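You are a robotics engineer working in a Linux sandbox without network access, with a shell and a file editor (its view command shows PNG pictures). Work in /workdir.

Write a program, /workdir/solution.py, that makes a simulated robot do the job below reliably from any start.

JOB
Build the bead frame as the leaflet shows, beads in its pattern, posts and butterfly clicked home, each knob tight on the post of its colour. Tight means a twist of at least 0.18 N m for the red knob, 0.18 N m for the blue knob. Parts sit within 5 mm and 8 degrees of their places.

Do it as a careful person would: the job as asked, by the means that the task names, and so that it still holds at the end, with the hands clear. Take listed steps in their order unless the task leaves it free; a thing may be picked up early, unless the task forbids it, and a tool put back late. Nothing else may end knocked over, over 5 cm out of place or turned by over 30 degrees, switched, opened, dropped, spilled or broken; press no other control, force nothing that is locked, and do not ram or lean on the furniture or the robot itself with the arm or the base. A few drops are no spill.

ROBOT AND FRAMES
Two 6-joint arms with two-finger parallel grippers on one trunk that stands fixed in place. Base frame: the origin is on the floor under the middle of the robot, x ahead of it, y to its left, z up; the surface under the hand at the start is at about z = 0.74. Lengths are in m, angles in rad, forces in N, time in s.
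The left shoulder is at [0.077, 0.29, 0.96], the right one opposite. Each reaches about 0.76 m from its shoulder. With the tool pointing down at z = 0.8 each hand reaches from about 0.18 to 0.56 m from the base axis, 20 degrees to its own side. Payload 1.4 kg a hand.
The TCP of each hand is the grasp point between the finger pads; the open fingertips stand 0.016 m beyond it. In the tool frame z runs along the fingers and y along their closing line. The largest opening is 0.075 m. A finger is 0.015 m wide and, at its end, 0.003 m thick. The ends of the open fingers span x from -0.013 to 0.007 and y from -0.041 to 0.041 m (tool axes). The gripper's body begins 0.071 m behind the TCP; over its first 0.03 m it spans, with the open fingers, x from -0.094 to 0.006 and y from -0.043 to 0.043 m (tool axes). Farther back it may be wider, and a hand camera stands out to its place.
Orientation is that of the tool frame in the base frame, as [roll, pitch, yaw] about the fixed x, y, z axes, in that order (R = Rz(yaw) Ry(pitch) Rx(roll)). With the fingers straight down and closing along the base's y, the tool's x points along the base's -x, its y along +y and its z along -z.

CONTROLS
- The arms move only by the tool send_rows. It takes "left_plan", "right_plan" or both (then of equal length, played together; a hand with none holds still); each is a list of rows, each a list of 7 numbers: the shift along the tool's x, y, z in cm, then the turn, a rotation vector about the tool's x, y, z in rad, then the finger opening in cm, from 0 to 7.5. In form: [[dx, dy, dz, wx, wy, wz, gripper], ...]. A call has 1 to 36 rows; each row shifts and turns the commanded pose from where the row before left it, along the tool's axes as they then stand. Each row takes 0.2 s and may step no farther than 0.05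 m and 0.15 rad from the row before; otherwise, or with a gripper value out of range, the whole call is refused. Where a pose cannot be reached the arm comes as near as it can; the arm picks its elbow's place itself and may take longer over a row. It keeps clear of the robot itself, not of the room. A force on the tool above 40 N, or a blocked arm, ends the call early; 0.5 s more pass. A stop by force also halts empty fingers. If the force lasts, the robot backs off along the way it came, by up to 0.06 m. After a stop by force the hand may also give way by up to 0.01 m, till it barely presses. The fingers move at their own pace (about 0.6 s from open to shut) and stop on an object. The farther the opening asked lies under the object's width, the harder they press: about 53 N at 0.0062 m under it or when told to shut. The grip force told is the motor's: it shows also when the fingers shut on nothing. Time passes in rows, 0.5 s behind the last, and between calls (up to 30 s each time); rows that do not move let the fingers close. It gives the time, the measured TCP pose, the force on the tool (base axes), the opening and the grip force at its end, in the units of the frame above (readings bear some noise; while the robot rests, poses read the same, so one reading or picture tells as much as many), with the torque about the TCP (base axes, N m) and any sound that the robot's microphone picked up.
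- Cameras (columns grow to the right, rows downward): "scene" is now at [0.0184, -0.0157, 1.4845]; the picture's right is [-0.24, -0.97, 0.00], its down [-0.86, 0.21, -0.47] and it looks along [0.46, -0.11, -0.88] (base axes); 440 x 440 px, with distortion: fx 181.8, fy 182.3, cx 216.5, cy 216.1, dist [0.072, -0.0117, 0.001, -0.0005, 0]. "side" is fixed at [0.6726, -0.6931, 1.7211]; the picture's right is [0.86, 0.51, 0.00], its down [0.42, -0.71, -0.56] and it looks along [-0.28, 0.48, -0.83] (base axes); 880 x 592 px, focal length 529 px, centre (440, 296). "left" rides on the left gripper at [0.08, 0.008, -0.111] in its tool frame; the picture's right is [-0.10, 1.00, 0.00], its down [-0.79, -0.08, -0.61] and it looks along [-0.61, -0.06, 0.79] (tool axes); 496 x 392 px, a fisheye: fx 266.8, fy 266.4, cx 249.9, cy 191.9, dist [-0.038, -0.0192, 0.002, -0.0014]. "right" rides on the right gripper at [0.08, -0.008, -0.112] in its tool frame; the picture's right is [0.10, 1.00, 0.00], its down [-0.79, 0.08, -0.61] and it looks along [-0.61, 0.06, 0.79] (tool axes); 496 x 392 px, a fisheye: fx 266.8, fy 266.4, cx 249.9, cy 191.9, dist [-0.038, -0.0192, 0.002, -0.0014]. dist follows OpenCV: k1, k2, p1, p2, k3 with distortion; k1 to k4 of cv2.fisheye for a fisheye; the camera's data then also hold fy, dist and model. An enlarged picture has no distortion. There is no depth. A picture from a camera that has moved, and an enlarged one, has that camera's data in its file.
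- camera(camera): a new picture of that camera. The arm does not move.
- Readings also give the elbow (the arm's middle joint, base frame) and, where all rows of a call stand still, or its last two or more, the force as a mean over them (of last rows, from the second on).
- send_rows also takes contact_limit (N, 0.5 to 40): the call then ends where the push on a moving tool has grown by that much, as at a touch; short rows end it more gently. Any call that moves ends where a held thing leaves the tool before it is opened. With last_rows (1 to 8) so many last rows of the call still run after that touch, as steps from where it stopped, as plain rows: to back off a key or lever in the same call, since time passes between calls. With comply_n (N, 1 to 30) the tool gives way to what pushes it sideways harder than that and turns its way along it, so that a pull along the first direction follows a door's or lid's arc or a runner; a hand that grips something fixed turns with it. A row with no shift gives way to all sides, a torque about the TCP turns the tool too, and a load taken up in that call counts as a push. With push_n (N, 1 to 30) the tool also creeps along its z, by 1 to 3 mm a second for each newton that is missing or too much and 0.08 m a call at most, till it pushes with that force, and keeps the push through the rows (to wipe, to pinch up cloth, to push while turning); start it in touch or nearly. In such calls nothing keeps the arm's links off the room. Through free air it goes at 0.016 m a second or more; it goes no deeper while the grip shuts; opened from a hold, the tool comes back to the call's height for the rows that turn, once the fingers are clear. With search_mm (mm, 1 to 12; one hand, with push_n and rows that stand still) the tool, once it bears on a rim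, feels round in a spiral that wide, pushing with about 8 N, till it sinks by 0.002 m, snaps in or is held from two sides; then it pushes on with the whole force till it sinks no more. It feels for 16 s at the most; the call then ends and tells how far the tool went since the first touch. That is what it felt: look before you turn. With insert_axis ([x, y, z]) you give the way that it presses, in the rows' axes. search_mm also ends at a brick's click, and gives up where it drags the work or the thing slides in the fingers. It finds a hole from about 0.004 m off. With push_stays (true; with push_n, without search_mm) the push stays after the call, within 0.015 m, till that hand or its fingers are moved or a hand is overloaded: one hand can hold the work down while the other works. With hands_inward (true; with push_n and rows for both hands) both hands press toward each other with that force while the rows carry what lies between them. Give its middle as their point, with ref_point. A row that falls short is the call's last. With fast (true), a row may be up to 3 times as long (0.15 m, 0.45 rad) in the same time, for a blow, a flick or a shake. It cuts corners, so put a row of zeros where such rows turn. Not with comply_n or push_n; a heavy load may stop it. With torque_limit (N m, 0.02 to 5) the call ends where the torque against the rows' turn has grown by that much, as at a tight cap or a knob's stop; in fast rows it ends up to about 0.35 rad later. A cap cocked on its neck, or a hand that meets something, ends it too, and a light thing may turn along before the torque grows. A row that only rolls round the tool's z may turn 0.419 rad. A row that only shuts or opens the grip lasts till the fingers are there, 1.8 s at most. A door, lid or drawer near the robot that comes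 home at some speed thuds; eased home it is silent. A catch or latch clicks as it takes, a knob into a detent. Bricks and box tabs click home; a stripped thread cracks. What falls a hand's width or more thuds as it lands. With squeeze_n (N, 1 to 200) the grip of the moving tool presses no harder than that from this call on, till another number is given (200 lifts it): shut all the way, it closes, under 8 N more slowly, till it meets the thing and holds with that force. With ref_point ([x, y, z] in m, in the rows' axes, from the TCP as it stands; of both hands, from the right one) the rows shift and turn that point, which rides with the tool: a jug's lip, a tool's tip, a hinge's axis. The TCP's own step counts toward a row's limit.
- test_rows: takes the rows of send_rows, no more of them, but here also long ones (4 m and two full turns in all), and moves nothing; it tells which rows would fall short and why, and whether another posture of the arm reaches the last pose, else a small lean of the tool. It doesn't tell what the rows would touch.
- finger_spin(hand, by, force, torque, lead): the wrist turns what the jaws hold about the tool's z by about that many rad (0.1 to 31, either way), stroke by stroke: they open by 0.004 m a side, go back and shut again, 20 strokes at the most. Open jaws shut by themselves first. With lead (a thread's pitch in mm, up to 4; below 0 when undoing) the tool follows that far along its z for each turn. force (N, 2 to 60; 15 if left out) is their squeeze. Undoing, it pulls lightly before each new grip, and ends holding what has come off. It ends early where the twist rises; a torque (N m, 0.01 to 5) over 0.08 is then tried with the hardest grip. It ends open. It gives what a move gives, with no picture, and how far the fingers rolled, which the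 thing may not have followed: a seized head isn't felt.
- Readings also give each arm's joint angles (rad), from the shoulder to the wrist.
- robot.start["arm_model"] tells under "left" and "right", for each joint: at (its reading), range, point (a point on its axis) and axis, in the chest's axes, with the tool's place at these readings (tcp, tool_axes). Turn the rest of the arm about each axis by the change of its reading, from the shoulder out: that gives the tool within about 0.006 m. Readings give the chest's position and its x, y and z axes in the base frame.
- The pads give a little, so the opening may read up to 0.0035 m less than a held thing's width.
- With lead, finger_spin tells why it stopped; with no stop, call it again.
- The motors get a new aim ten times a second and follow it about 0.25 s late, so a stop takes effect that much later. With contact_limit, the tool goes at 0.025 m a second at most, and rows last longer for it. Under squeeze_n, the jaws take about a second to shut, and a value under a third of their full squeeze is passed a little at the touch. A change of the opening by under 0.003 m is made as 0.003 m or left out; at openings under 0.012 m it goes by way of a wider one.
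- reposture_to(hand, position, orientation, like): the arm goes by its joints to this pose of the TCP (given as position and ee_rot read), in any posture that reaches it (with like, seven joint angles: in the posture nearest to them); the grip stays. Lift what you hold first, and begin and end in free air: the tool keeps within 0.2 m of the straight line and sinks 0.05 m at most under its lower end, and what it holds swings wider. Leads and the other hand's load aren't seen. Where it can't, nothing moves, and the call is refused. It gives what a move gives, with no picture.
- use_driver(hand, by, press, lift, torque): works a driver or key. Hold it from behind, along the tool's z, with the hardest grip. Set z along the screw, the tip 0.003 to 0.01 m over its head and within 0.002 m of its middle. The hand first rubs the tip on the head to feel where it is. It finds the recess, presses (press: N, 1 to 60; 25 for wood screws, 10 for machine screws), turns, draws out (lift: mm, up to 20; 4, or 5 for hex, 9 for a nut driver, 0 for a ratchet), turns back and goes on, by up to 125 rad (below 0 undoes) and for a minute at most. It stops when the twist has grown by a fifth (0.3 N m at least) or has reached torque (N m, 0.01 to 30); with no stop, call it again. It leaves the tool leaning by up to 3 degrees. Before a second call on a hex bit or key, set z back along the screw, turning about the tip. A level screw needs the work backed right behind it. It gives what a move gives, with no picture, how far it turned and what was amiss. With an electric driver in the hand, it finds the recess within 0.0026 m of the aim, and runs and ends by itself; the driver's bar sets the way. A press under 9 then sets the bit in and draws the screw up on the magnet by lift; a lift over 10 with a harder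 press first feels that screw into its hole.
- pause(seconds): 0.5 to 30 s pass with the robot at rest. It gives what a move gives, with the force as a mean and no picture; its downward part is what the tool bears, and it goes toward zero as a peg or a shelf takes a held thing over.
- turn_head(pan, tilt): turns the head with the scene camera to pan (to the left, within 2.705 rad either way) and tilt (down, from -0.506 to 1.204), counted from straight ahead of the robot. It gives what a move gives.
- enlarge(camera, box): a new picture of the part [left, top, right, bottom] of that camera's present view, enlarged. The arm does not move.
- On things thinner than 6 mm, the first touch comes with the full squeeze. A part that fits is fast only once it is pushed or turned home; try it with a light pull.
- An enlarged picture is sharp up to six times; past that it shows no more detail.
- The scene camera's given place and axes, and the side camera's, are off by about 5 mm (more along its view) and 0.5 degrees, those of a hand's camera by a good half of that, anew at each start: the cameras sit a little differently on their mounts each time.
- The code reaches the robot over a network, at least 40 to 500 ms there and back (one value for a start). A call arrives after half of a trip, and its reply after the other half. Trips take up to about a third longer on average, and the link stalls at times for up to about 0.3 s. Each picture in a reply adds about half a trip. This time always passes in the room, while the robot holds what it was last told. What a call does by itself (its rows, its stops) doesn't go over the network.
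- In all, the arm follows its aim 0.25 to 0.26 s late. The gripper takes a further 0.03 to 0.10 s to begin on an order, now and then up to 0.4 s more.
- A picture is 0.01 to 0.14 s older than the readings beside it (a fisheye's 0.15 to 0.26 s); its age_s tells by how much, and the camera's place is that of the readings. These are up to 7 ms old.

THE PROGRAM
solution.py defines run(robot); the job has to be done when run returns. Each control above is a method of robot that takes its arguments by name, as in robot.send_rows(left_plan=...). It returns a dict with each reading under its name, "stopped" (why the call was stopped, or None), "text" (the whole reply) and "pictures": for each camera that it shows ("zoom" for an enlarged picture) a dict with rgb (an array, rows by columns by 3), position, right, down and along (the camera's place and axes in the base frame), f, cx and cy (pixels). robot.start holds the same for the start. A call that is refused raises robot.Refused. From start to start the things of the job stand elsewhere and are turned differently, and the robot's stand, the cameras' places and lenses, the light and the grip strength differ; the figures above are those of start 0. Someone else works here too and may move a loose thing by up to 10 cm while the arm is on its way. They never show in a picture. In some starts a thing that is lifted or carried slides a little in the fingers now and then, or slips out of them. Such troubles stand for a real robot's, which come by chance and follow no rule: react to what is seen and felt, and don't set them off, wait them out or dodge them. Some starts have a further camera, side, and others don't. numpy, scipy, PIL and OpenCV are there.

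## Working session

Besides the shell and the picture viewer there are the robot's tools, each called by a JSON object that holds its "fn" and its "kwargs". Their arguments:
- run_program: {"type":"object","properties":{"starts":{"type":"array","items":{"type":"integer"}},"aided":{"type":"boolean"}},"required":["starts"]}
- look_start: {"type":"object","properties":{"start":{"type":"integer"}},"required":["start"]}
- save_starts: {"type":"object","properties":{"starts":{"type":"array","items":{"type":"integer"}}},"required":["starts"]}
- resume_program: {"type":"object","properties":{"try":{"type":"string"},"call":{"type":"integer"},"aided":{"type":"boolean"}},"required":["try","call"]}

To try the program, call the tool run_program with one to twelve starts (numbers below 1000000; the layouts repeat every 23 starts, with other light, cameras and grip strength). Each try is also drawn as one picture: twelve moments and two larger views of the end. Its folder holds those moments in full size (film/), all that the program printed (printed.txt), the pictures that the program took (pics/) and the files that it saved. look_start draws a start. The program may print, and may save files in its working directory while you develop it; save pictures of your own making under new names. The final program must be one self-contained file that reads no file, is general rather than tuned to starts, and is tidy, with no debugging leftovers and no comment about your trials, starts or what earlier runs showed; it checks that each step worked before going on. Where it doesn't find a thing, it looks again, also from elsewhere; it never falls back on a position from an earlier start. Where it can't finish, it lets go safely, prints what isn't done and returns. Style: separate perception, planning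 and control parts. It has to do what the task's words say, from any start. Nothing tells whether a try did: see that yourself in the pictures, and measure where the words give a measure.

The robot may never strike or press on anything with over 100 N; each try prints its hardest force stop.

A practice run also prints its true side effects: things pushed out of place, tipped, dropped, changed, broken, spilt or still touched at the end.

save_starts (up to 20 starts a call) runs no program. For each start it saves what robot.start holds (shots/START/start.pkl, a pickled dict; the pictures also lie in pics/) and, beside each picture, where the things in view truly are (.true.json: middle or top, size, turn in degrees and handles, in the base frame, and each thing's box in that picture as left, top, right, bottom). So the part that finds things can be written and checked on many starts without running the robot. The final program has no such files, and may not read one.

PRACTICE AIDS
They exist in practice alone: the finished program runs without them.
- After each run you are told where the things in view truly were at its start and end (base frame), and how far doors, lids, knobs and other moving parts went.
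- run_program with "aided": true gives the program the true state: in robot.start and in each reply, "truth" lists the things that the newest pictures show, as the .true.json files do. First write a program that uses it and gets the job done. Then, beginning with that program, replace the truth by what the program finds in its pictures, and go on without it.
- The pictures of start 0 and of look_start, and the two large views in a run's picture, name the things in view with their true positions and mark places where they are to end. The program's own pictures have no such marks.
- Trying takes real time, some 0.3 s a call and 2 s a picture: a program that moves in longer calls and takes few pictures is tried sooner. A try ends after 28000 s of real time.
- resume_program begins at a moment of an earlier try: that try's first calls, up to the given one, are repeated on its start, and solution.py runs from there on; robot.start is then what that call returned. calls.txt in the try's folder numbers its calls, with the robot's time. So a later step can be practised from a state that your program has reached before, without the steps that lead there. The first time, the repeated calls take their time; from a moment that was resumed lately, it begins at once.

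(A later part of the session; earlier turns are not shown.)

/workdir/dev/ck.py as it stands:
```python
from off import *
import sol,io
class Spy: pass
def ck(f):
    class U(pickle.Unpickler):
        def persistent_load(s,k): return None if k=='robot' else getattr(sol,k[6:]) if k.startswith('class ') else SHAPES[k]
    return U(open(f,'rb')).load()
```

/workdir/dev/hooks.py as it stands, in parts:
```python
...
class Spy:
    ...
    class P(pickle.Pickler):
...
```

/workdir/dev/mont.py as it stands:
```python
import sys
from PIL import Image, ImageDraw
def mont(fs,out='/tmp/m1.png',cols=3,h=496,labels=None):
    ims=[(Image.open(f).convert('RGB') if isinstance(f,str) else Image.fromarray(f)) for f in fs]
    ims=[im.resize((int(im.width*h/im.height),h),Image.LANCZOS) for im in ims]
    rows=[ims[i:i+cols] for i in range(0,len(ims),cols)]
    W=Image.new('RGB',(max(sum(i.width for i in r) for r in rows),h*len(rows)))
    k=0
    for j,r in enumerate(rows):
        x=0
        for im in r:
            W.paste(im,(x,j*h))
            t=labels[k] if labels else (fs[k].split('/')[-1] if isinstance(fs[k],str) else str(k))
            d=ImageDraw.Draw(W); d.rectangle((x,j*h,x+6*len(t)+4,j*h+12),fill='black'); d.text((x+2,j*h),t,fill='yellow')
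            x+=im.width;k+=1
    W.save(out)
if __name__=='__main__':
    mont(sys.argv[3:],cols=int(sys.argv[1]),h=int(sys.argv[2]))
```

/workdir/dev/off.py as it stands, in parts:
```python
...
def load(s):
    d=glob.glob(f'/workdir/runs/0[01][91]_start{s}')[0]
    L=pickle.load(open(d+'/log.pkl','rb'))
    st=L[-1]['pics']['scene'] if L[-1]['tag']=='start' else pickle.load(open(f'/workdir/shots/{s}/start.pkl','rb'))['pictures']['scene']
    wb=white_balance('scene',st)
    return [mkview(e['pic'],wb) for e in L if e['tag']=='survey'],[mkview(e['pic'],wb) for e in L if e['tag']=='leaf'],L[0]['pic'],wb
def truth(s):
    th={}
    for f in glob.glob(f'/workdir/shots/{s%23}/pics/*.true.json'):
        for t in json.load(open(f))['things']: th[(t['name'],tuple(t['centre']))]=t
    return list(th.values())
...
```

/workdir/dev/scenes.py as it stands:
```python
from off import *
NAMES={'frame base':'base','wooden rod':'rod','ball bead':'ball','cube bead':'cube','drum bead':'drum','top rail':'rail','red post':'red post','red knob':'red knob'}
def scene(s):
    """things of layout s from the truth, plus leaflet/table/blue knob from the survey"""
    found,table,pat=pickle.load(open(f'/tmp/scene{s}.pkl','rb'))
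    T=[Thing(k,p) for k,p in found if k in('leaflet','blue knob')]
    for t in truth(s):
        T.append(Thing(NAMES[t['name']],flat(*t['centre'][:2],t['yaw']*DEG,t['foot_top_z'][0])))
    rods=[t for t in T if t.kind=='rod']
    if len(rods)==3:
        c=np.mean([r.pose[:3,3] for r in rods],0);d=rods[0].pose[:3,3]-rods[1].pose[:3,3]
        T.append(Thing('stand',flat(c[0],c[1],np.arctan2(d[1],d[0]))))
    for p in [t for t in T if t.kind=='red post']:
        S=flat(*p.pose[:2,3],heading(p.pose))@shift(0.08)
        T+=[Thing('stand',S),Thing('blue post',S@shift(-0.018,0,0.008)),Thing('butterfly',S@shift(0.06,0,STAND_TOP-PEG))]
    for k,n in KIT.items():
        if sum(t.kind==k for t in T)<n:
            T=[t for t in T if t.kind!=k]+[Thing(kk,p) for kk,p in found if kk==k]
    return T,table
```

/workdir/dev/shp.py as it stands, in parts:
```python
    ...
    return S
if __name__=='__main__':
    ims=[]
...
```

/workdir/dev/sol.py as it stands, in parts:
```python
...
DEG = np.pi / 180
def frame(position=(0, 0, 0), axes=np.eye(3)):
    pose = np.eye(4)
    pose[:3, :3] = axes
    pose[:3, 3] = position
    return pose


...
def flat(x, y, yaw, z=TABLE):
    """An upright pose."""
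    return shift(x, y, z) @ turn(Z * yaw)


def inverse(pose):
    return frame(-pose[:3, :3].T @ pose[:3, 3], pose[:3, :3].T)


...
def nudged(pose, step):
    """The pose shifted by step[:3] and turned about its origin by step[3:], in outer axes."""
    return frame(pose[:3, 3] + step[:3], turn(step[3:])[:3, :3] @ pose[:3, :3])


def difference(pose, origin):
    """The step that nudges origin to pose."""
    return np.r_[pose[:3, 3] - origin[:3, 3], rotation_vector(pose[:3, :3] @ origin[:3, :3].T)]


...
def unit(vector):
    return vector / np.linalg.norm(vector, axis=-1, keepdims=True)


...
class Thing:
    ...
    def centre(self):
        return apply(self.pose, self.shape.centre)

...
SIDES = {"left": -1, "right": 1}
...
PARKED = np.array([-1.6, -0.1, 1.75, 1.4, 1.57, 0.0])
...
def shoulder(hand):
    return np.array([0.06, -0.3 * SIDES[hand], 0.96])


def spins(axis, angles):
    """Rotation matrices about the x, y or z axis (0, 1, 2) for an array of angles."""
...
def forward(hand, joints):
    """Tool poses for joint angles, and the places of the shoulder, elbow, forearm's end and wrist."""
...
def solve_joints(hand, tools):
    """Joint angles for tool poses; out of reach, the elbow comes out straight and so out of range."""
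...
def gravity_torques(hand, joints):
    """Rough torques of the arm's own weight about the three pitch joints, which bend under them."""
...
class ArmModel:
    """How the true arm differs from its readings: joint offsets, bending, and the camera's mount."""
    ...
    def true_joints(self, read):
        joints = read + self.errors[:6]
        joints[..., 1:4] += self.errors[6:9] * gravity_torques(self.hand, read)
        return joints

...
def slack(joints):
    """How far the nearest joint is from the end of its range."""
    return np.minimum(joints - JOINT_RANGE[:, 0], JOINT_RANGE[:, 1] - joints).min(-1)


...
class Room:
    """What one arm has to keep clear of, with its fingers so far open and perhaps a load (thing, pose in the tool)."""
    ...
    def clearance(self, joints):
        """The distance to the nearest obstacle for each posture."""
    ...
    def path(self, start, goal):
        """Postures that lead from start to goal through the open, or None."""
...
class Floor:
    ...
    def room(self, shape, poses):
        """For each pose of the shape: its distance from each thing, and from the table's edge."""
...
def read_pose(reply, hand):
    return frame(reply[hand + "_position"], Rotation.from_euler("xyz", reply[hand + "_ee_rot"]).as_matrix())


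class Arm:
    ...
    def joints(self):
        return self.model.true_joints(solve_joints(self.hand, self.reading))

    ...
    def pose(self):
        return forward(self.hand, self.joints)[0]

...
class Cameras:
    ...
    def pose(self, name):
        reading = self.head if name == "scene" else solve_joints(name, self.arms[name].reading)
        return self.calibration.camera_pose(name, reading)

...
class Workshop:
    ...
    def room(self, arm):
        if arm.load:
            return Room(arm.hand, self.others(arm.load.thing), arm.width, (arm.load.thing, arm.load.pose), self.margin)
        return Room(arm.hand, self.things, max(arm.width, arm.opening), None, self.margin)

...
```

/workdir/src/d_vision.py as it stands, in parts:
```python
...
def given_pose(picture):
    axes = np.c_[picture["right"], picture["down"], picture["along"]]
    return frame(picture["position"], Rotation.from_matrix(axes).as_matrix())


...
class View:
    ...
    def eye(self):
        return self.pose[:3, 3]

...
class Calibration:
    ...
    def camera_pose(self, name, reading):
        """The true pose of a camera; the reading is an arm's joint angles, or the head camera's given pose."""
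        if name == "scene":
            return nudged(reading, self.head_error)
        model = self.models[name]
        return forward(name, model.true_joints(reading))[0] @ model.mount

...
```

{"fn": "run_program", "kwargs": {"starts": [0,2,3,4]}}

```text
start 0: the program ran to its end; ended at 522 s after 371 calls; force stops 0; side effects: none; picture: runs/018_start0/film.png
truly, at the start (base frame, m): frame base middle [0.468, -0.183, 0.762], turned -91.0 degrees; wooden rod middle [0.537, 0.181, 0.827], turned 177.0 degrees; wooden rod middle [0.534, 0.116, 0.827], turned 177.0 degrees; wooden rod middle [0.531, 0.051, 0.827], turned 177.0 degrees; ball bead middle [0.288, -0.102, 0.757], turned -140.0 degrees; ball bead middle [0.399, 0.05, 0.757], turned -10.0 degrees; ball bead middle [0.624, 0.166, 0.757], turned -168.0 degrees; cube bead middle [0.289, 0.246, 0.757], turned -87.0 degrees; cube bead middle [0.319, 0.364, 0.757], turned 53.0 degrees; cube bead middle [0.502, 0.268, 0.757], turned -24.0 degrees; drum bead middle [0.478, 0.343, 0.757], turned -124.0 degrees; drum bead middle [0.228, 0.032, 0.757], turned 132.0 degrees; drum bead middle [0.369, 0.294, 0.757], turned 169.0 degrees; top rail middle [0.247, -0.426, 0.754], turned -82.0 degrees; red post middle [0.524, -0.452, 0.843], turned -101.0 degrees; red knob middle [0.352, -0.306, 0.75], turned 63.0 degrees
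truly, at the end (base frame, m): frame base middle [0.276, 0.007, 0.762], turned -89.0 degrees; wooden rod middle [0.276, 0.071, 0.842], turned 53.0 degrees; wooden rod middle [0.276, 0.007, 0.842], turned -150.0 degrees; wooden rod middle [0.277, -0.057, 0.842], turned -175.0 degrees; ball bead middle [0.275, 0.072, 0.801], turned -42.0 degrees; ball bead middle [0.399, 0.05, 0.757], turned -10.0 degrees; ball bead middle [0.624, 0.166, 0.757], turned -168.0 degrees; cube bead middle [0.289, 0.246, 0.757], turned -87.0 degrees; cube bead middle [0.319, 0.364, 0.757], turned 53.0 degrees; cube bead middle [0.275, 0.007, 0.801], turned -180.0 degrees; drum bead middle [0.478, 0.343, 0.757], turned -124.0 degrees; drum bead middle [0.278, -0.057, 0.801], turned -165.0 degrees; drum bead middle [0.369, 0.294, 0.757], turned 169.0 degrees; top rail middle [0.247, -0.426, 0.754], turned -82.0 degrees; red post middle [0.524, -0.452, 0.843], turned -101.0 degrees; red knob middle [0.352, -0.306, 0.75], turned 63.0 degrees
ind==st.kind])
    ~~~~~~~~~~~~^^
  File "solution.py", line 2007, in g
    log(n, *[getattr(x, 'kind', getattr(x, 'hand', '')) for x in a]); return f(s, *a, **k)
                                                                             ~^^^^^^^^^^^^
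  File "solution.py", line 1691, in look_again
    top = self.view_from_above()
  File "solution.py", line 1667, in view_from_above
    self.park(arm)
    ~~~~~~~~~^^^^^
  File "solution.py", line 1655, in park
    raise Trouble(f"there is no clear way to park the {arm.hand} arm")
<run_path>.Trouble: there is no clear way to park the right arm

start 2: the program ran to its end; ended at 522 s after 355 calls; force stops 0; side effects: none; picture: runs/018_start2/film.png
truly, at the start (base frame, m): frame base middle [0.397, -0.229, 0.762], turned -3.0 degrees; wooden rod middle [0.515, 0.044, 0.827], turned -170.0 degrees; wooden rod middle [0.526, -0.02, 0.827], turned -170.0 degrees; wooden rod middle [0.537, -0.084, 0.827], turned -170.0 degrees; ball bead middle [0.323, -0.059, 0.757], turned -130.0 degrees; ball bead middle [0.241, -0.101, 0.757], turned -122.0 degrees; ball bead middle [0.425, 0.229, 0.757], turned -168.0 degrees; cube bead middle [0.254, 0.199, 0.757], turned -141.0 degrees; cube bead middle [0.563, 0.207, 0.757], turned 59.0 degrees; cube bead middle [0.43, 0.056, 0.757], turned -93.0 degrees; drum bead middle [0.421, 0.116, 0.757], turned 86.0 degrees; drum bead middle [0.317, 0.091, 0.757], turned -46.0 degrees; drum bead middle [0.343, 0.193, 0.757], turned -90.0 degrees; top rail middle [0.288, -0.575, 0.754], turned -73.0 degrees; red post middle [0.429, -0.578, 0.843], turned -75.0 degrees; red knob middle [0.48, -0.386, 0.75], turned 78.0 degrees
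truly, at the end (base frame, m): frame base middle [0.367, -0.305, 0.762], turned -89.0 degrees; wooden rod middle [0.367, -0.368, 0.842], turned -97.0 degrees; wooden rod middle [0.368, -0.304, 0.842], turned -105.0 degrees; wooden rod middle [0.366, -0.241, 0.842], turned -178.0 degrees; ball bead middle [0.323, -0.059, 0.757], turned -130.0 degrees; ball bead middle [0.368, -0.304, 0.836], turned -82.0 degrees; ball bead middle [0.366, -0.241, 0.801], turned 90.0 degrees; cube bead middle [0.254, 0.199, 0.757], turned -141.0 degrees; cube bead middle [0.563, 0.207, 0.757], turned 59.0 degrees; cube bead middle [0.367, -0.305, 0.801], turned 91.0 degrees; drum bead middle [0.367, -0.368, 0.801], turned 27.0 degrees; drum bead middle [0.365, -0.241, 0.836], turned -79.0 degrees; drum bead middle [0.343, 0.193, 0.757], turned -90.0 degrees; top rail middle [0.288, -0.575, 0.754], turned -73.0 degrees; red post middle [0.429, -0.578, 0.843], turned -75.0 degrees; red knob middle [0.48, -0.386, 0.75], turned 78.0 degrees
ind==st.kind])
    ~~~~~~~~~~~~^^
  File "solution.py", line 2007, in g
    log(n, *[getattr(x, 'kind', getattr(x, 'hand', '')) for x in a]); return f(s, *a, **k)
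                                                                             ~^^^^^^^^^^^^
  File "solution.py", line 1691, in look_again
    top = self.view_from_above()
  File "solution.py", line 1667, in view_from_above
    self.park(arm)
    ~~~~~~~~~^^^^^
  File "solution.py", line 1655, in park
    raise Trouble(f"there is no clear way to park the {arm.hand} arm")
<run_path>.Trouble: there is no clear way to park the right arm

start 3: the program ran to its end; ended at 194 s after 121 calls; force stops 0; side effects: none; picture: runs/018_start3/film.png
truly, at the start (base frame, m): frame base middle [0.488, -0.017, 0.762], turned 98.0 degrees; wooden rod middle [0.668, 0.381, 0.827], turned -153.0 degrees; wooden rod middle [0.697, 0.324, 0.827], turned -153.0 degrees; wooden rod middle [0.727, 0.266, 0.827], turned -153.0 degrees; ball bead middle [0.326, 0.005, 0.757], turned -149.0 degrees; ball bead middle [0.451, 0.473, 0.757], turned 8.0 degrees; ball bead middle [0.435, 0.389, 0.757], turned 85.0 degrees; cube bead middle [0.52, 0.416, 0.757], turned 6.0 degrees; cube bead middle [0.351, 0.266, 0.757], turned 168.0 degrees; cube bead middle [0.3, -0.088, 0.757], turned -104.0 degrees; drum bead middle [0.298, 0.173, 0.757], turned -86.0 degrees; drum bead middle [0.414, 0.302, 0.757], turned -174.0 degrees; drum bead middle [0.379, 0.497, 0.757], turned -129.0 degrees; top rail middle [0.345, -0.296, 0.754], turned -91.0 degrees; red post middle [0.555, -0.284, 0.843], turned -106.0 degrees; red knob middle [0.267, -0.169, 0.75], turned 67.0 degrees
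truly, at the end (base frame, m): frame base middle [0.488, -0.017, 0.762], turned 98.0 degrees; wooden rod middle [0.668, 0.381, 0.827], turned -153.0 degrees; wooden rod middle [0.697, 0.324, 0.827], turned -153.0 degrees; wooden rod middle [0.727, 0.266, 0.827], turned -153.0 degrees; ball bead middle [0.326, 0.005, 0.757], turned -149.0 degrees; ball bead middle [0.451, 0.473, 0.757], turned 8.0 degrees; ball bead middle [0.435, 0.389, 0.757], turned 85.0 degrees; cube bead middle [0.52, 0.416, 0.757], turned 6.0 degrees; cube bead middle [0.351, 0.266, 0.757], turned 168.0 degrees; cube bead middle [0.346, 0.415, 0.757], turned -1.0 degrees; drum bead middle [0.455, -0.34, 0.757], turned -21.0 degrees; drum bead middle [0.414, 0.302, 0.757], turned -174.0 degrees; drum bead middle [0.379, 0.497, 0.757], turned -129.0 degrees; top rail middle [0.352, -0.378, 0.754], turned -91.0 degrees; red post middle [0.557, -0.284, 0.843], turned -106.0 degrees; red knob middle [0.267, -0.169, 0.75], turned 67.0 degrees
getattr(x, 'kind', getattr(x, 'hand', '')) for x in a]); return f(s, *a, **k)
                                                                             ~^^^^^^^^^^^^
  File "solution.py", line 1784, in take
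    self.travel(arm, solve_joints(arm.hand, standoff))
    ~~~~~~~~~~~^^^^^^^^^^^^^^^^^^^^^^^^^^^^^^^^^^^^^^^
  File "solution.py", line 1649, in travel
    arm.follow(route)
    ~~~~~~~~~~^^^^^^^
  File "solution.py", line 1514, in follow
    raise Trouble(f"the {self.hand} arm was held up on its way ({reply['stopped']})")
<run_path>.Trouble: the right arm was held up on its way (None)

start 4: the program ran to its end; ended at 465 s after 278 calls; force stops 0; side effects: none; picture: runs/018_start4/film.png
truly, at the start (base frame, m): frame base middle [0.51, -0.037, 0.762], turned 104.0 degrees; wooden rod middle [0.544, 0.338, 0.827], turned 174.0 degrees; wooden rod middle [0.537, 0.274, 0.827], turned 174.0 degrees; wooden rod middle [0.529, 0.209, 0.827], turned 174.0 degrees; ball bead middle [0.277, 0.05, 0.757], turned -77.0 degrees; ball bead middle [0.399, 0.215, 0.757], turned -15.0 degrees; ball bead middle [0.311, 0.293, 0.757], turned -34.0 degrees; cube bead middle [0.285, 0.115, 0.757], turned 180.0 degrees; cube bead middle [0.415, 0.307, 0.757], turned -39.0 degrees; cube bead middle [0.305, -0.021, 0.757], turned 146.0 degrees; drum bead middle [0.547, 0.484, 0.757], turned 35.0 degrees; drum bead middle [0.447, 0.442, 0.757], turned -147.0 degrees; drum bead middle [0.757, 0.368, 0.757], turned -14.0 degrees; top rail middle [0.35, -0.389, 0.754], turned 91.0 degrees; red post middle [0.55, -0.282, 0.843], turned -83.0 degrees; red knob middle [0.465, -0.509, 0.75], turned -15.0 degrees
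truly, at the end (base frame, m): frame base middle [0.332, -0.015, 0.762], turned 92.0 degrees; wooden rod middle [0.33, 0.049, 0.842], turned -150.0 degrees; wooden rod middle [0.334, -0.079, 0.842], turned 125.0 degrees; wooden rod middle [0.332, -0.015, 0.842], turned -148.0 degrees; ball bead middle [0.455, -0.345, 0.757], turned -159.0 degrees; ball bead middle [0.335, -0.08, 0.801], turned 23.0 degrees; ball bead middle [0.311, 0.293, 0.757], turned -34.0 degrees; cube bead middle [0.377, 0.39, 0.757], turned 92.0 degrees; cube bead middle [0.415, 0.307, 0.757], turned -39.0 degrees; cube bead middle [0.441, -0.265, 0.757], turned 92.0 degrees; drum bead middle [0.547, 0.484, 0.757], turned 35.0 degrees; drum bead middle [0.447, 0.442, 0.757], turned -147.0 degrees; drum bead middle [0.757, 0.368, 0.757], turned -14.0 degrees; top rail middle [0.35, -0.389, 0.754], turned 91.0 degrees; red post middle [0.55, -0.282, 0.843], turned -83.0 degrees; red knob middle [0.465, -0.509, 0.75], turned -15.0 degrees
kind==st.kind])
    ~~~~~~~~~~~~^^
  File "solution.py", line 2007, in g
    log(n, *[getattr(x, 'kind', getattr(x, 'hand', '')) for x in a]); return f(s, *a, **k)
                                                                             ~^^^^^^^^^^^^
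  File "solution.py", line 1691, in look_again
    top = self.view_from_above()
  File "solution.py", line 1667, in view_from_above
    self.park(arm)
    ~~~~~~~~~^^^^^
  File "solution.py", line 1655, in park
    raise Trouble(f"there is no clear way to park the {arm.hand} arm")
<run_path>.Trouble: there is no clear way to park the left arm
```

```bash
cd /workdir/runs; for s in 0 2 3 4; do echo "== $s"; grep -v -e CHECKP -e '^  ' -e '^Trace' 018_start$s/log.txt | grep -e height -e RESULT -e TROUBLE -e learn -e Trouble | sed 's/\(\.[0-9]\{4\}\)[0-9]*/\1/g' | awk '{printf "%s; ", substr($0,index($0,$3))} /RESULT|TROUBLE/{print ""}' ; echo; grep -v -e CHECKP -e '^  ' 018_start$s/log.txt | tail -9 | cut -c1-170; done
```

```text
== 0
height 0.0250; height 0.0249; learn_from_touch left ; height -0.0003; height -0.0007; height -0.0004; RESULT True rod (0.5 -0.3 0.3 | 0.1 -0.1 0.0); 
height 0.0006; height 0.0001; height 0.0007; RESULT True rod (0.0 0.7 -1.1 | 0.1 0.1 0.0); 
height 0.0005; height -0.0004; height -0.0001; RESULT True rod (0.4 2.0 -1.3 | -0.1 0.2 -0.0); 
height 0.0658 above 0.0652; RESULT True ball (-1.0 0.1 -1.6 | 0.0 -0.0 0.0); 
height 0.0654 above 0.0652; RESULT True cube (-1.2 -1.5 1.4 | -0.1 -0.0 -0.3); 
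height 0.0582 above 0.0571; RESULT True drum (0.2 0.6 -1.0 | 0.1 0.1 0.0); 
TROUBLE there is no clear way to park the right arm; 
is no clear way to park the right arm; is no clear way to park the right arm; 
[371 522s] look_again
[371 522s] Traceback (most recent call last):
<run_path>.Trouble: there is no clear way to park the right arm

During handling of the above exception, another exception occurred:

Traceback (most recent call last):
<run_path>.Trouble: there is no clear way to park the right arm

== 2
height 0.0018; height 0.0010; height 0.0014; RESULT True rod (0.3 0.4 0.3 | -0.1 0.2 -0.0); 
height 0.0022; height 0.0015; height 0.0019; RESULT True rod (0.3 -0.4 -0.5 | -0.3 -0.3 -0.0); 
height 0.0021; height 0.0013; height 0.0020; RESULT True rod (0.6 0.5 -0.5 | -0.2 0.1 0.0); 
height 0.0501 above 0.0489; RESULT True ball (1.3 0.4 0.8 | -0.0 -0.0 0.0); 
height 0.0666 above 0.0652; RESULT True cube (-0.3 0.1 0.6 | -0.1 0.1 0.3); 
height 0.0664 above 0.0652; RESULT True drum (-1.1 -1.7 -1.0 | 0.1 -0.1 -0.0); 
TROUBLE the drum is not where it was seen; 
height 0.0271 above 0.0257; RESULT True drum (-0.1 -0.2 -1.3 | -0.0 0.4 0.0); 
height 0.0352 above 0.0342; RESULT True ball (-1.1 0.1 -0.4 | -0.0 0.0 0.0); 
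TROUBLE there is no clear way for the right arm; 
is no clear way for the right arm; is no clear way to park the right arm; 
[355 521s] look_again
[355 521s] Traceback (most recent call last):
<run_path>.Trouble: there is no clear way for the right arm

During handling of the above exception, another exception occurred:

Traceback (most recent call last):
<run_path>.Trouble: there is no clear way to park the right arm

== 3
right arm was held up on its way (None); 
[118 185s]   call send_rows right {} F [-2.5, -3.4, 14.5] w 0.0521 the right forearm leant on something, up to 23 N
[119 185s]   fit drum (28.3 -1.7 -6.4 | 0.3 0.0 -0.1) sup 0.50 n 125.0
[119 185s]   fit drum (30.3 -0.6 -8.5 | 0.4 0.4 4.2) sup 0.81 n 119.0
[119 185s] take right
[120 189s]   call send_rows right {} F [-1.3, -1.9, 15.4] w 0.0611 the right forearm leant on something, up to 24 N
[121 194s]   call send_rows right {} F [-0.1, 0.1, -0.5] w 0.0614 the right forearm leant on something, up to 24 N
[121 194s] Traceback (most recent call last):
<run_path>.Trouble: the right arm was held up on its way (None)

== 4
height -0.0016; height -0.0030; height -0.0025; RESULT True rod (-0.7 -0.1 0.3 | -0.0 -0.0 -0.0); 
height 0.0170; height 0.0036; height 0.0013; RESULT True rod (0.9 -1.2 -0.1 | 0.0 -0.1 0.0); 
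height -0.0004; height -0.0019; height -0.0014; RESULT True rod (1.3 -1.0 -0.8 | 0.2 -0.2 0.0); 
height 0.0686 above 0.0652; RESULT True ball (-2.4 -0.5 -0.6 | -0.0 0.0 -0.0); 
TROUBLE there is no clear way to park the left arm; 
is no clear way to park the left arm; is no clear way to park the left arm; 
[278 464s] look_again
[278 464s] Traceback (most recent call last):
<run_path>.Trouble: there is no clear way to park the left arm

During handling of the above exception, another exception occurred:

Traceback (most recent call last):
<run_path>.Trouble: there is no clear way to park the left arm
```

```bash
cd /workdir/runs; grep -v -e '^  ' 018_start3/log.txt | tail -22 | cut -c1-170 | head -16; ls 018_start3/film; python3 ../dev/mont.py 2 520 $(ls 018_start3/film/* | tail -2); cd ../dev; python3 - <<'E'
from ck import *
for s in (0,2,4):
    w=ck(sorted(glob.glob(f'../runs/018_start{s}/ck*.pkl'))[-1])
    for h,a in w.arms.items():
        if a.parked: continue
        r=w.room(a);print(s,h,a.joints.round(2),'slack',slack(a.joints).round(2),'clear',r.clearance(a.joints[None]),'tool',a.pose[:3,3].round(3),a.pose[:3,2].round(2),'parkclear',r.clearance(PARKED[None]))
        t0=time.time();p=r.path(a.joints,PARKED);print(p if p is None else len(p),time.time()-t0)
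E
```

```text
[91 144s]   fit cube (2.8 -0.4 0.2 | 0.1 -0.5 0.1) sup 0.75 n 130.0
[94 148s] let_go left
[98 150s]   fit cube (-1.3 -1.8 0.1 | -0.2 -0.3 -0.4) sup 0.81 n 191.0
[98 150s] take right
[103 164s]   fit drum (-0.2 -0.5 0.2 | -0.1 0.1 -0.9) sup 1.00 n 147.0
[110 172s] put_down right 
[112 179s]   fit drum (-0.7 0.1 0.1 | 0.4 -0.4 -0.0) sup 0.84 n 109.0
[113 180s]   call send_rows right {} F [-3.1, -0.7, 6.2] w 0.0403 the right forearm leant on something, up to 7 N
[114 181s]   call send_rows right {} F [-1.7, -2.5, 10.8] w 0.0403 the right forearm leant on something, up to 14 N
[115 182s]   call send_rows right {} F [0.9, -1.7, 10.8] w 0.0403 the right forearm leant on something, up to 19 N
[116 182s]   call send_rows right {} F [-2.7, -1.8, 12.7] w 0.0403 the right forearm leant on something, up to 19 N
[117 184s]   call send_rows right {} F [-2.0, -3.2, 15.0] w 0.0403 the right forearm leant on something, up to 23 N
[117 184s] let_go right
[118 185s]   call send_rows right {} F [-2.5, -3.4, 14.5] w 0.0521 the right forearm leant on something, up to 23 N
[119 185s]   fit drum (28.3 -1.7 -6.4 | 0.3 0.0 -0.1) sup 0.50 n 125.0
[119 185s]   fit drum (30.3 -0.6 -8.5 | 0.4 0.4 4.2) sup 0.81 n 119.0
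00_0s.png
01_12s.png
02_35s.png
03_47s.png
04_62s.png
05_76s.png
06_102s.png
07_114s.png
08_130s.png
09_146s.png
10_179s.png
11_194s.png
0 right [0.7  0.21 1.91 1.02 1.58 1.77] slack 0.29 clear [0.0181] tool [ 0.28  -0.059  0.901] [ 0.01 -0.01 -1.  ] parkclear [0.032]
None 0.38218164443969727
2 right [ 0.11  0.13  1.99  1.01  1.58 -1.46] slack 0.52 clear [0.0186] tool [ 0.356 -0.311  0.905] [ 0.01 -0.   -1.  ] parkclear [0.032]
None 0.337507963180542
4 left [ 0.97  0.63  1.25  0.98  1.54 -0.07] slack 0.56 clear [0.0194] tool [ 0.314 -0.074  0.911] [ 0.13 -0.24 -0.96] parkclear [0.032]
None 0.43807458877563477
```

View /tmp/m1.png

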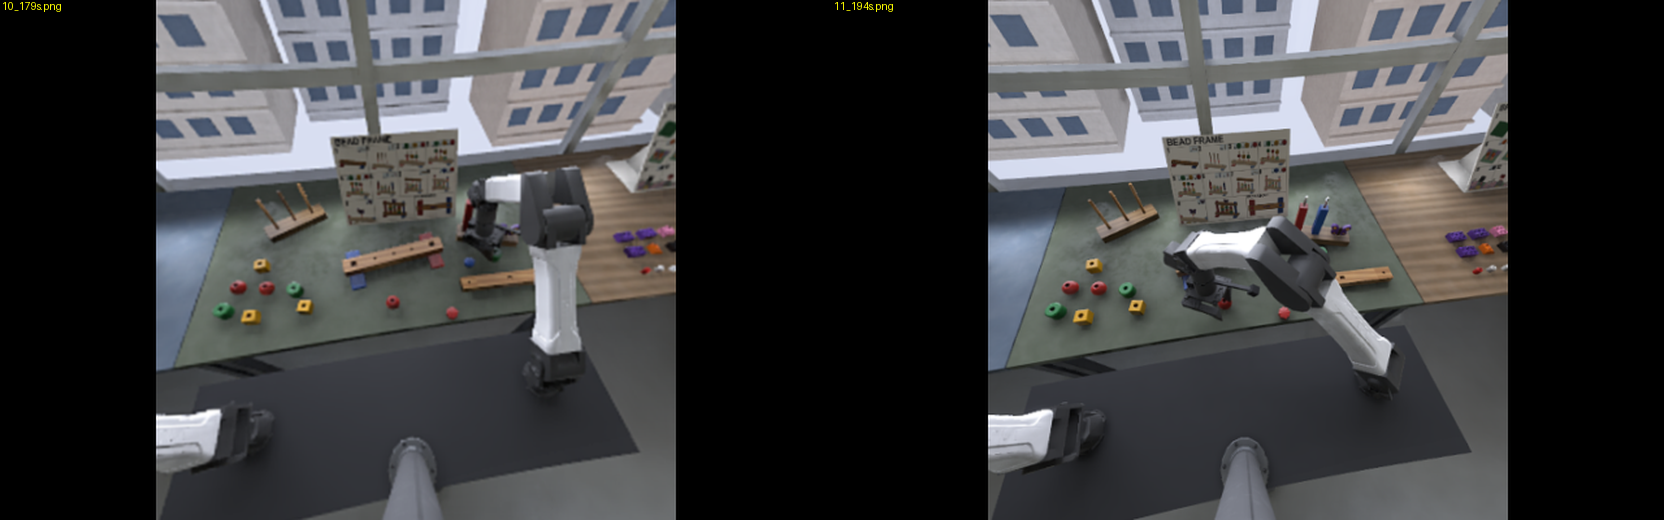

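```bash
cd /workdir/dev; python3 - <<'E'
from ck import *
w=ck(sorted(glob.glob(f'../runs/018_start3/ck*.pkl'))[-1])
print([(t.kind,t.pose[:3,3].round(3).tolist()) for t in w.things if t.pose[1,3]<-.2])
import re
ps=sorted(glob.glob('../runs/018_start3/pics/*.json'))[-3:]
a=w.arms['right']
for p in ps:
    j=json.load(open(p));rd=given_pose(j)@inverse(a.model.given_mount);q=a.model.true_joints(solve_joints('right',rd))
    tool,pts=forward('right',q);print(p[-14:],q.round(2),tool[:3,3],tool[:3,2].round(2),[x.round(3) for x in pts],Room('right',[t for t in w.things if 'post' in t.kind],.04,None,.1).clearance(q[None]))
E
ls ../runs/018_start3/pics | tail -4; python3 mont.py 2 520 ../start0/pics/000_side.png ../runs/018_start3/film.png
```

```text
[('rail', [0.368, -0.294, 0.74]), ('red post', [0.577, -0.278, 0.748]), ('blue post', [0.563, -0.34, 0.748]), ('blue knob', [0.454, -0.265, 0.74]), ('stand', [0.558, -0.355, 0.74]), ('butterfly', [0.541, -0.417, 0.756])]
/124_zoom.json [0.93 1.15 0.76 1.19 1.4  1.79] [0.321  0.1674 0.8139] [-0.11  0.13 -0.99] [array([ 0.072, -0.284,  0.96 ]), array([ 0.216, -0.091,  1.069]), array([0.366, 0.11 , 1.044]), array([0.368, 0.113, 0.97 ])] [0.0566]
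/134_zoom.json [ 0.02  0.9   1.32  1.05  1.69 -0.75] [ 0.4565 -0.3406  0.793 ] [-0.13 -0.12 -0.98] [array([ 0.08, -0.3 ,  0.96]), array([ 0.287, -0.295,  1.123]), array([ 0.519, -0.29 ,  1.022]), array([ 0.509, -0.29 ,  0.949])] [0.0077]
/141_zoom.json [ 0.03  0.97  1.31  0.89  1.7  -0.75] [ 0.4866 -0.3388  0.7612] [-0.02 -0.13 -0.99] [array([ 0.08 , -0.299,  0.96 ]), array([ 0.298, -0.293,  1.109]), array([ 0.523, -0.287,  0.995]), array([ 0.521, -0.287,  0.921])] [-0.0084]
134_zoom.json
134_zoom.png
141_zoom.json
141_zoom.png
```

```bash
cd /workdir/dev; cat > cal.py <<'E'
from ck import *
from scenes import NAMES
def report(w,s):
    c=w.cameras.calibration
    for h in SIDES: print(' ',h, np.degrees(c.models[h].errors[:6]).round(2), (c.models[h].errors[6:] * 1000).round(1))
    print('  head',(c.head_error*1000).round(1),[p.round(4) for p in c.places],len(c.sightings))
    print('  chi',[round(float(np.sqrt(np.mean((wt@difference(c.camera_pose(n,r)@seen,flat(*c.places[p])))**2))),1) for n,r,seen,wt,p in c.sightings])
    out=[]
    for t in truth(s):
        k=NAMES[t['name']];d=[x.centre[:2]-t['centre'][:2] for x in w.things if x.kind==k]
        if d:
            d=min(d,key=np.linalg.norm);out.append(f"{k[:4]}({t['centre'][0]:.2f},{t['centre'][1]:.2f}):{d[0]*1000:.0f},{d[1]*1000:.0f}")
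    print('  ',' '.join(out[::2]))
if __name__=='__main__':
  for d in sys.argv[1:]:
    s=int(d.split('start')[1]);print(d);report(ck(sorted(glob.glob(f'{d}/ck*.pkl'))[0]),s)
E
python3 cal.py ../runs/018_start*; grep fit ../runs/018_start3/log.txt | head -3
```

```text
../runs/018_start0
  left [-0.09 -1.21  0.32 -2.52 -1.05  1.66] [ 1.   2.1  5.8  1.9 -1.5 -2.5  2.  -2.5 -0.2]
  right [ 0.18 -1.14 -0.35 -0.97  2.14  0.23] [ 1.4  2.8  9.5  1.6  1.  -0.9  2.6 -1.2 -0.3]
  head [ 7.6 -3.3 -5.   3.4 -5.1 -7.8] [array([ 0.4713, -0.1869, -1.5908])] 13
  chi [0.2, 0.3, 0.7, 0.7, 0.4, 0.7, 0.3, 0.6, 0.6, 0.7, 0.6, 0.7, 0.4]
   base(0.47,-0.18):3,-4 rod(0.53,0.12):5,-4 ball(0.29,-0.10):4,-3 ball(0.62,0.17):6,-6 cube(0.32,0.36):8,-3 drum(0.48,0.34):7,-5 drum(0.37,0.29):7,-3 red (0.52,-0.45):2,-5
../runs/018_start2
  left [ 1.47 -0.16 -0.01 -0.81  1.09 -0.64] [ 1.1  0.8  2.7 -0.5 -2.2  2.7 -2.9 -2.9  1. ]
  right [-0.55 -0.83 -0.52  1.73  1.27  1.48] [ 1.7  4.   8.9 -2.6  0.3 -1.4 -0.9  1.6  0.6]
  head [ -4.2  -6.8   6.3   6.9   4.8 -17.6] [array([ 0.3877, -0.2345, -0.0676])] 13
  chi [0.5, 1.1, 0.8, 0.6, 0.7, 0.9, 1.2, 0.7, 0.7, 0.8, 0.7, 0.9, 1.1]
   base(0.40,-0.23):-9,-6 rod(0.53,-0.02):-3,-8 ball(0.32,-0.06):-4,-3 ball(0.42,0.23):4,-5 cube(0.56,0.21):3,-8 drum(0.42,0.12):-1,-5 drum(0.34,0.19):1,-2 red (0.43,-0.58):-18,-5
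../runs/018_start3
  left [-0.48 -1.14 -0.6  -2.84  0.41  1.3 ] [ 1.4  1.7  5.9  0.2 -0.5 -0.2 -0.4  1.2 -0.4]
  right [ 0.95 -0.24 -1.63 -4.59  0.52 -3.48] [ 1.1  2.2  6.1  0.3  0.  -2.1  2.4 -3.4 -1.3]
  head [17.5  0.2  1.1 -1.6  1.8 18.3] [array([ 0.5055, -0.0122,  1.7342])] 13
  chi [0.8, 1.1, 0.9, 0.7, 1.2, 0.5, 1.8, 1.1, 0.7, 1.3, 1.1, 0.3, 1.8]
   base(0.49,-0.02):18,5 rod(0.70,0.32):11,8 ball(0.33,0.01):17,2 ball(0.43,0.39):10,4 cube(0.35,0.27):13,3 drum(0.30,0.17):14,2 drum(0.38,0.50):8,2 red (0.56,-0.28):22,6
../runs/018_start4
  left [ 1.58 -0.96  0.14 -0.55 -1.43 -4.21] [ 1.1  2.4  6.2 -2.9 -1.7  1.6 -4.8  7.6  2. ]
  right [-2.02  0.13 -0.62  4.72 -0.16 -3.53] [ 0.7  3.   5.7 -0.3  0.9 -0.6 -1.4 -3.3 -1.6]
  head [ -1.1   2.5   1.9   8.3   5.5 -32.5] [array([ 0.4975, -0.0524,  1.7702])] 13
  chi [0.3, 1.2, 1.0, 1.1, 1.2, 1.1, 1.0, 0.8, 0.8, 1.6, 2.8, 1.2, 0.7]
   base(0.51,-0.04):-12,-15 rod(0.54,0.27):-0,-16 ball(0.28,0.05):-9,-7 ball(0.31,0.29):0,-7 cube(0.41,0.31):0,-12 drum(0.55,0.48):6,-17 drum(0.76,0.37):-204,99 red (0.55,-0.28):-20,-18
[60 102s]   fit rail (2.5 0.0 0.4 | 0.2 0.0 0.6) sup 1.00 n 154.0
[70 110s]   fit rail (-0.5 0.0 -0.2 | 0.1 -0.0 -0.3) sup 1.00 n 74.0
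[76 116s]   fit rail (-1.5 0.0 1.4 | 0.0 0.0 0.2) sup 1.00 n 158.0
```

```bash
cd /workdir/dev; python3 - <<'E'
from ck import *
for s in range(0,23,2):
    st=pickle.load(open(f'../shots/{s}/start.pkl','rb'))
    o=[]
    for h in SIDES:
        q=np.array(st[h+'_joint angles'])[[0,1,3,4,5,6]];o.append((difference(forward(h,q)[0],read_pose(st,h))[:3]*1000).round(1))
    b=[t for t in truth(s) if t['name']=='frame base'][0]
    print(s,st['chest position'],np.round(st['chest axes'][0],3),o,b['foot_top_z'])
E
cat > cal2.py <<'E'
from ck import *
import copy
def data(d):
    s=int(d.split('start')[1]);w=ck(sorted(glob.glob(f'{d}/ck*.pkl'))[-1]);b=[t for t in truth(s) if t['name']=='frame base'][0]
    return w.cameras.calibration,b
def fk(hand,q,e):
    """generic chain: e[0:6] offs, [6:9] flex, [9:15] mount, [15:21] shoulder pose, [21:25] link errs, [25:31] gains, [31:33] flex J5,J6"""
    side=SIDES[hand];qt=q+e[:6]+e[25:31]*(q-np.array([0,.5,1.5,1,1.57,0]));qt[1:4]+=e[6:9]*gravity_torques(hand,q)
    tool,(root,elbow,end,wrist)=forward(hand,qt)
    g=tool[:3,:3].T@-Z
    qt[4]+=e[31]*side*np.cross(tool[:3,2]*.06,-Z*10)@(spins(2,side*qt[0])@spins(1,qt[1]+qt[2]+qt[3]-np.pi))[:,0]
    tool,(root,elbow,end,wrist)=forward(hand,qt)
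    tool[:3,3]+=e[21]*unit(elbow-root)+e[22]*unit(end-elbow)+e[23]*unit(wrist-end)+e[24]*np.cross(unit(root-shoulder(hand)),Z)
    S=frame(shoulder(hand));return S@nudged(np.eye(4),e[15:21])@inverse(S)@tool
def solve(c,b,sig,usetruth=False):
    n=33;sig=np.array(sig);E=np.r_[ArmModel.EXPECTED,np.zeros(n-15)];P0=np.array(c.places);P0[0]=b['centre'][0],b['centre'][1],b['yaw']*DEG
    def f(x):
        e={h:E+sig*x[i*n:(i+1)*n] for i,h in enumerate(SIDES)};he=c.HEAD_DOUBT*x[2*n:2*n+6];P=P0+.03*x[2*n+6:].reshape(-1,3);r=[]
        for nm,rd,seen,wt,p in c.sightings:
            cam=nudged(rd,he) if nm=='scene' else fk(nm,rd,e[nm])@nudged(c.models[nm].given_mount,e[nm][9:15])
            r.append(wt@difference(cam@seen,flat(*P[p])))
        return np.concatenate(r+[x]+([(P[0]-P0[0])/(.0004,.0004,.005)] if usetruth else []))
    r=least_squares(f,np.zeros(2*n+6+P0.size),max_nfev=20);x=r.x;m=6*len(c.sightings)
    ev=2*r.cost+np.linalg.slogdet(r.jac.T@r.jac)[1]
    return f"ev {ev:.0f} chi {np.sqrt(np.mean(r.fun[:m]**2)):.2f} place {(x[2*n+6:2*n+9]*30).round(1)} head {x[2*n:2*n+6].round(1)}",x[:2*n].reshape(2,n)*sig
if __name__=='__main__':
  base=np.r_[ArmModel.DOUBT,np.zeros(18)]
  def V(**k):
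    s=base.copy()
    for a,v in k.items(): s[dict(sh=np.s_[15:18],rot=np.s_[18:21],link=np.s_[21:25],gain=np.s_[25:31],j5=np.s_[31:32],flex=np.s_[6:9],off=np.s_[:6])[a]]=v
    return s
  for d in sys.argv[1:]:
    c,b=data(d);print(d,len(c.sightings))
    for k in ({},dict(sh=.003),dict(rot=.008),dict(link=.002),dict(gain=.01),dict(j5=.02),dict(flex=(.002,.004,.01))):
        print('  ',k,solve(c,b,V(**k))[0],'| truth',solve(c,b,V(**k),True)[0][:16])
E
python3 cal2.py ../runs/018_start*
```

```text
0 [-0.0, 0.0, 0.96] [ 1. -0.  0.] [array([-0. ,  0.5, -0.2]), array([ 0.2, -0.1, -0.5])] [0.74, 0.784]
2 [0.0002, -0.0002, 0.9601] [ 1. -0.  0.] [array([-0.1,  0.3,  0.3]), array([0.1, 0.1, 0.3])] [0.74, 0.784]
4 [0.0, -0.0, 0.9599] [1. 0. 0.] [array([ 0.1, -0. ,  0.1]), array([-0.3, -0.2,  0.1])] [0.74, 0.784]
6 [0.0, 0.0, 0.9599] [ 1. -0.  0.] [array([ 0.2,  0.2, -0.1]), array([-0.2,  0.2,  0.2])] [0.74, 0.784]
8 [-0.0001, -0.0, 0.96] [1. 0. 0.] [array([0. , 0.3, 0. ]), array([ 0.1, -0.1,  0. ])] [0.74, 0.784]
10 [-0.0001, -0.0, 0.9601] [ 1. -0.  0.] [array([0. , 0.2, 0.5]), array([ 0.2,  0.1, -0. ])] [0.74, 0.784]
12 [0.0, -0.0001, 0.9601] [ 1. -0.  0.] [array([0.2, 0.1, 0.2]), array([ 0.4, -0.2, -0.1])] [0.74, 0.784]
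14 [-0.0, 0.0002, 0.96] [ 1. -0.  0.] [array([ 0.1,  0.3, -0.1]), array([-0.2,  0. , -0.1])] [0.74, 0.784]
16 [0.0001, -0.0002, 0.96] [ 1. -0.  0.] [array([0.1, 0.3, 0.6]), array([ 0.1,  0.1, -0. ])] [0.74, 0.784]
18 [0.0001, -0.0, 0.9598] [1. 0. 0.] [array([ 0.1,  0.4, -0.1]), array([-0.2,  0. , -0.6])] [0.74, 0.784]
20 [0.0001, -0.0, 0.9601] [ 1. -0.  0.] [array([-0.1,  0.2,  0.1]), array([ 0.1,  0.1, -0.3])] [0.74, 0.784]
22 [0.0001, -0.0001, 0.9601] [ 1. -0.  0.] [array([-0.3,  0.3, -0. ]), array([ 0.2, -0.1,  0.1])] [0.74, 0.784]
../runs/018_start0 20
   {} ev 292 chi 0.80 place [ 2.9 -8.  -6.5] head [ 1.8 -0.5 -0.7  0.1 -0.5 -1.6] | truth ev 364 chi 1.06 
   {'sh': 0.003} ev 292 chi 0.77 place [ 2.7 -6.1 -2.3] head [ 1.6 -0.4 -0.7  0.1 -0.5 -1.1] | truth ev 307 chi 0.78 
   {'rot': 0.008} ev 278 chi 0.68 place [ 4.2 -6.6 -3.7] head [ 1.9 -0.5 -0.7  0.1 -0.5 -1.2] | truth ev 350 chi 0.95 
   {'link': 0.002} ev 295 chi 0.77 place [ 2.7 -8.6 -6. ] head [ 1.7 -0.6 -0.7  0.1 -0.5 -1.5] | truth ev 340 chi 0.91 
   {'gain': 0.01} ev 304 chi 0.74 place [ 3.7 -8.7 -5.6] head [ 1.9 -0.6 -0.7  0.  -0.5 -1.5] | truth ev 372 chi 0.99 
   {'j5': 0.02} ev 294 chi 0.79 place [ 2.6 -8.3 -6.8] head [ 1.8 -0.5 -0.7  0.1 -0.5 -1.6] | truth ev 364 chi 1.05 
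   {'flex': (0.002, 0.004, 0.01)} ev 290 chi 0.76 place [ 3.1 -8.1 -6.2] head [ 1.8 -0.5 -0.7  0.1 -0.5 -1.6] | truth ev 364 chi 1.03 
../runs/018_start2 20
   {} ev 304 chi 0.92 place [ -8.7  -6.4 -12.9] head [-0.7 -1.3  0.8  0.4  0.7 -1.7] | truth ev 377 chi 1.14 
   {'sh': 0.003} ev 297 chi 0.86 place [-6.3 -3.7 -7. ] head [-0.4 -1.2  0.8  0.4  0.7 -1.1] | truth ev 311 chi 0.87 
   {'rot': 0.008} ev 296 chi 0.85 place [ -8.   -6.  -10.9] head [-0.6 -1.4  0.8  0.4  0.7 -1.5] | truth ev 345 chi 0.97 
   {'link': 0.002} ev 298 chi 0.84 place [ -8.2  -6.8 -11.1] head [-0.6 -1.5  0.8  0.4  0.7 -1.5] | truth ev 354 chi 1.00 
   {'gain': 0.01} ev 314 chi 0.86 place [ -6.7  -6.  -11.2] head [-0.4 -1.3  0.8  0.4  0.6 -1.5] | truth ev 345 chi 0.95 
   {'j5': 0.02} ev 306 chi 0.92 place [ -8.4  -6.2 -12.3] head [-0.6 -1.3  0.8  0.4  0.7 -1.6] | truth ev 360 chi 1.08 
   {'flex': (0.002, 0.004, 0.01)} ev 306 chi 0.91 place [ -8.5  -6.6 -13.1] head [-0.6 -1.3  0.8  0.4  0.7 -1.7] | truth ev 374 chi 1.12 
../runs/018_start3 13
   {} ev 280 chi 1.11 place [17.7  4.4 23.3] head [ 3.3  0.   0.1 -0.2  0.   1.9] | truth ev 496 chi 1.78 
   {'sh': 0.003} ev 277 chi 1.09 place [15.   1.  15.6] head [ 2.9 -0.1  0.1 -0.1  0.1  1.2] | truth ev 333 chi 1.14 
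   {'rot': 0.008} ev 266 chi 0.97 place [17.   5.3 25.3] head [ 3.2  0.1  0.1 -0.2  0.1  2.2] | truth ev 460 chi 1.57 
   {'link': 0.002} ev 279 chi 1.07 place [17.1  3.1 19.1] head [ 3.2  0.1  0.1 -0.1  0.1  1.5] | truth ev 396 chi 1.37 
   {'gain': 0.01} ev 274 chi 0.94 place [17.1  1.9 17. ] head [ 3.2 -0.   0.1 -0.1  0.1  1.3] | truth ev 404 chi 1.39 
   {'j5': 0.02} ev 276 chi 1.07 place [17.2  3.6 20.1] head [ 3.2  0.1  0.1 -0.1  0.   1.6] | truth ev 456 chi 1.64 
   {'flex': (0.002, 0.004, 0.01)} ev 282 chi 1.09 place [18.3  4.6 23.7] head [ 3.4  0.1  0.  -0.2  0.   2. ] | truth ev 489 chi 1.76 
../runs/018_start4 20
   {} ev 490 chi 1.46 place [-12.8 -14.7 -41. ] head [-0.5  0.9 -0.   0.7  0.4 -3.4] | truth ev 727 chi 1.83 
   {'sh': 0.003} ev 485 chi 1.45 place [-12.   -9.9 -28.4] head [-0.4  0.8 -0.   0.6  0.4 -2.1] | truth ev 536 chi 1.46 
   {'rot': 0.008} ev 428 chi 1.23 place [-12.4 -15.1 -41.5] head [-0.4  0.7 -0.   0.7  0.4 -3.3] | truth ev 646 chi 1.60 
   {'link': 0.002} ev 482 chi 1.41 place [-13.9 -16.2 -38.9] head [-0.6  0.5 -0.   0.6  0.5 -3.2] | truth ev 653 chi 1.70 
   {'gain': 0.01} ev 470 chi 1.30 place [-11.6 -14.6 -42.2] head [-0.2  1.  -0.   0.7  0.4 -3.5] | truth ev 612 chi 1.55 
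   {'j5': 0.02} ev 488 chi 1.43 place [-12.8 -14.6 -41.1] head [-0.5  0.9 -0.   0.7  0.4 -3.4] | truth ev 719 chi 1.80 
   {'flex': (0.002, 0.004, 0.01)} ev 492 chi 1.45 place [-12.4 -14.6 -40.6] head [-0.4  0.9 -0.   0.7  0.4 -3.4] | truth ev 703 chi 1.81 
```

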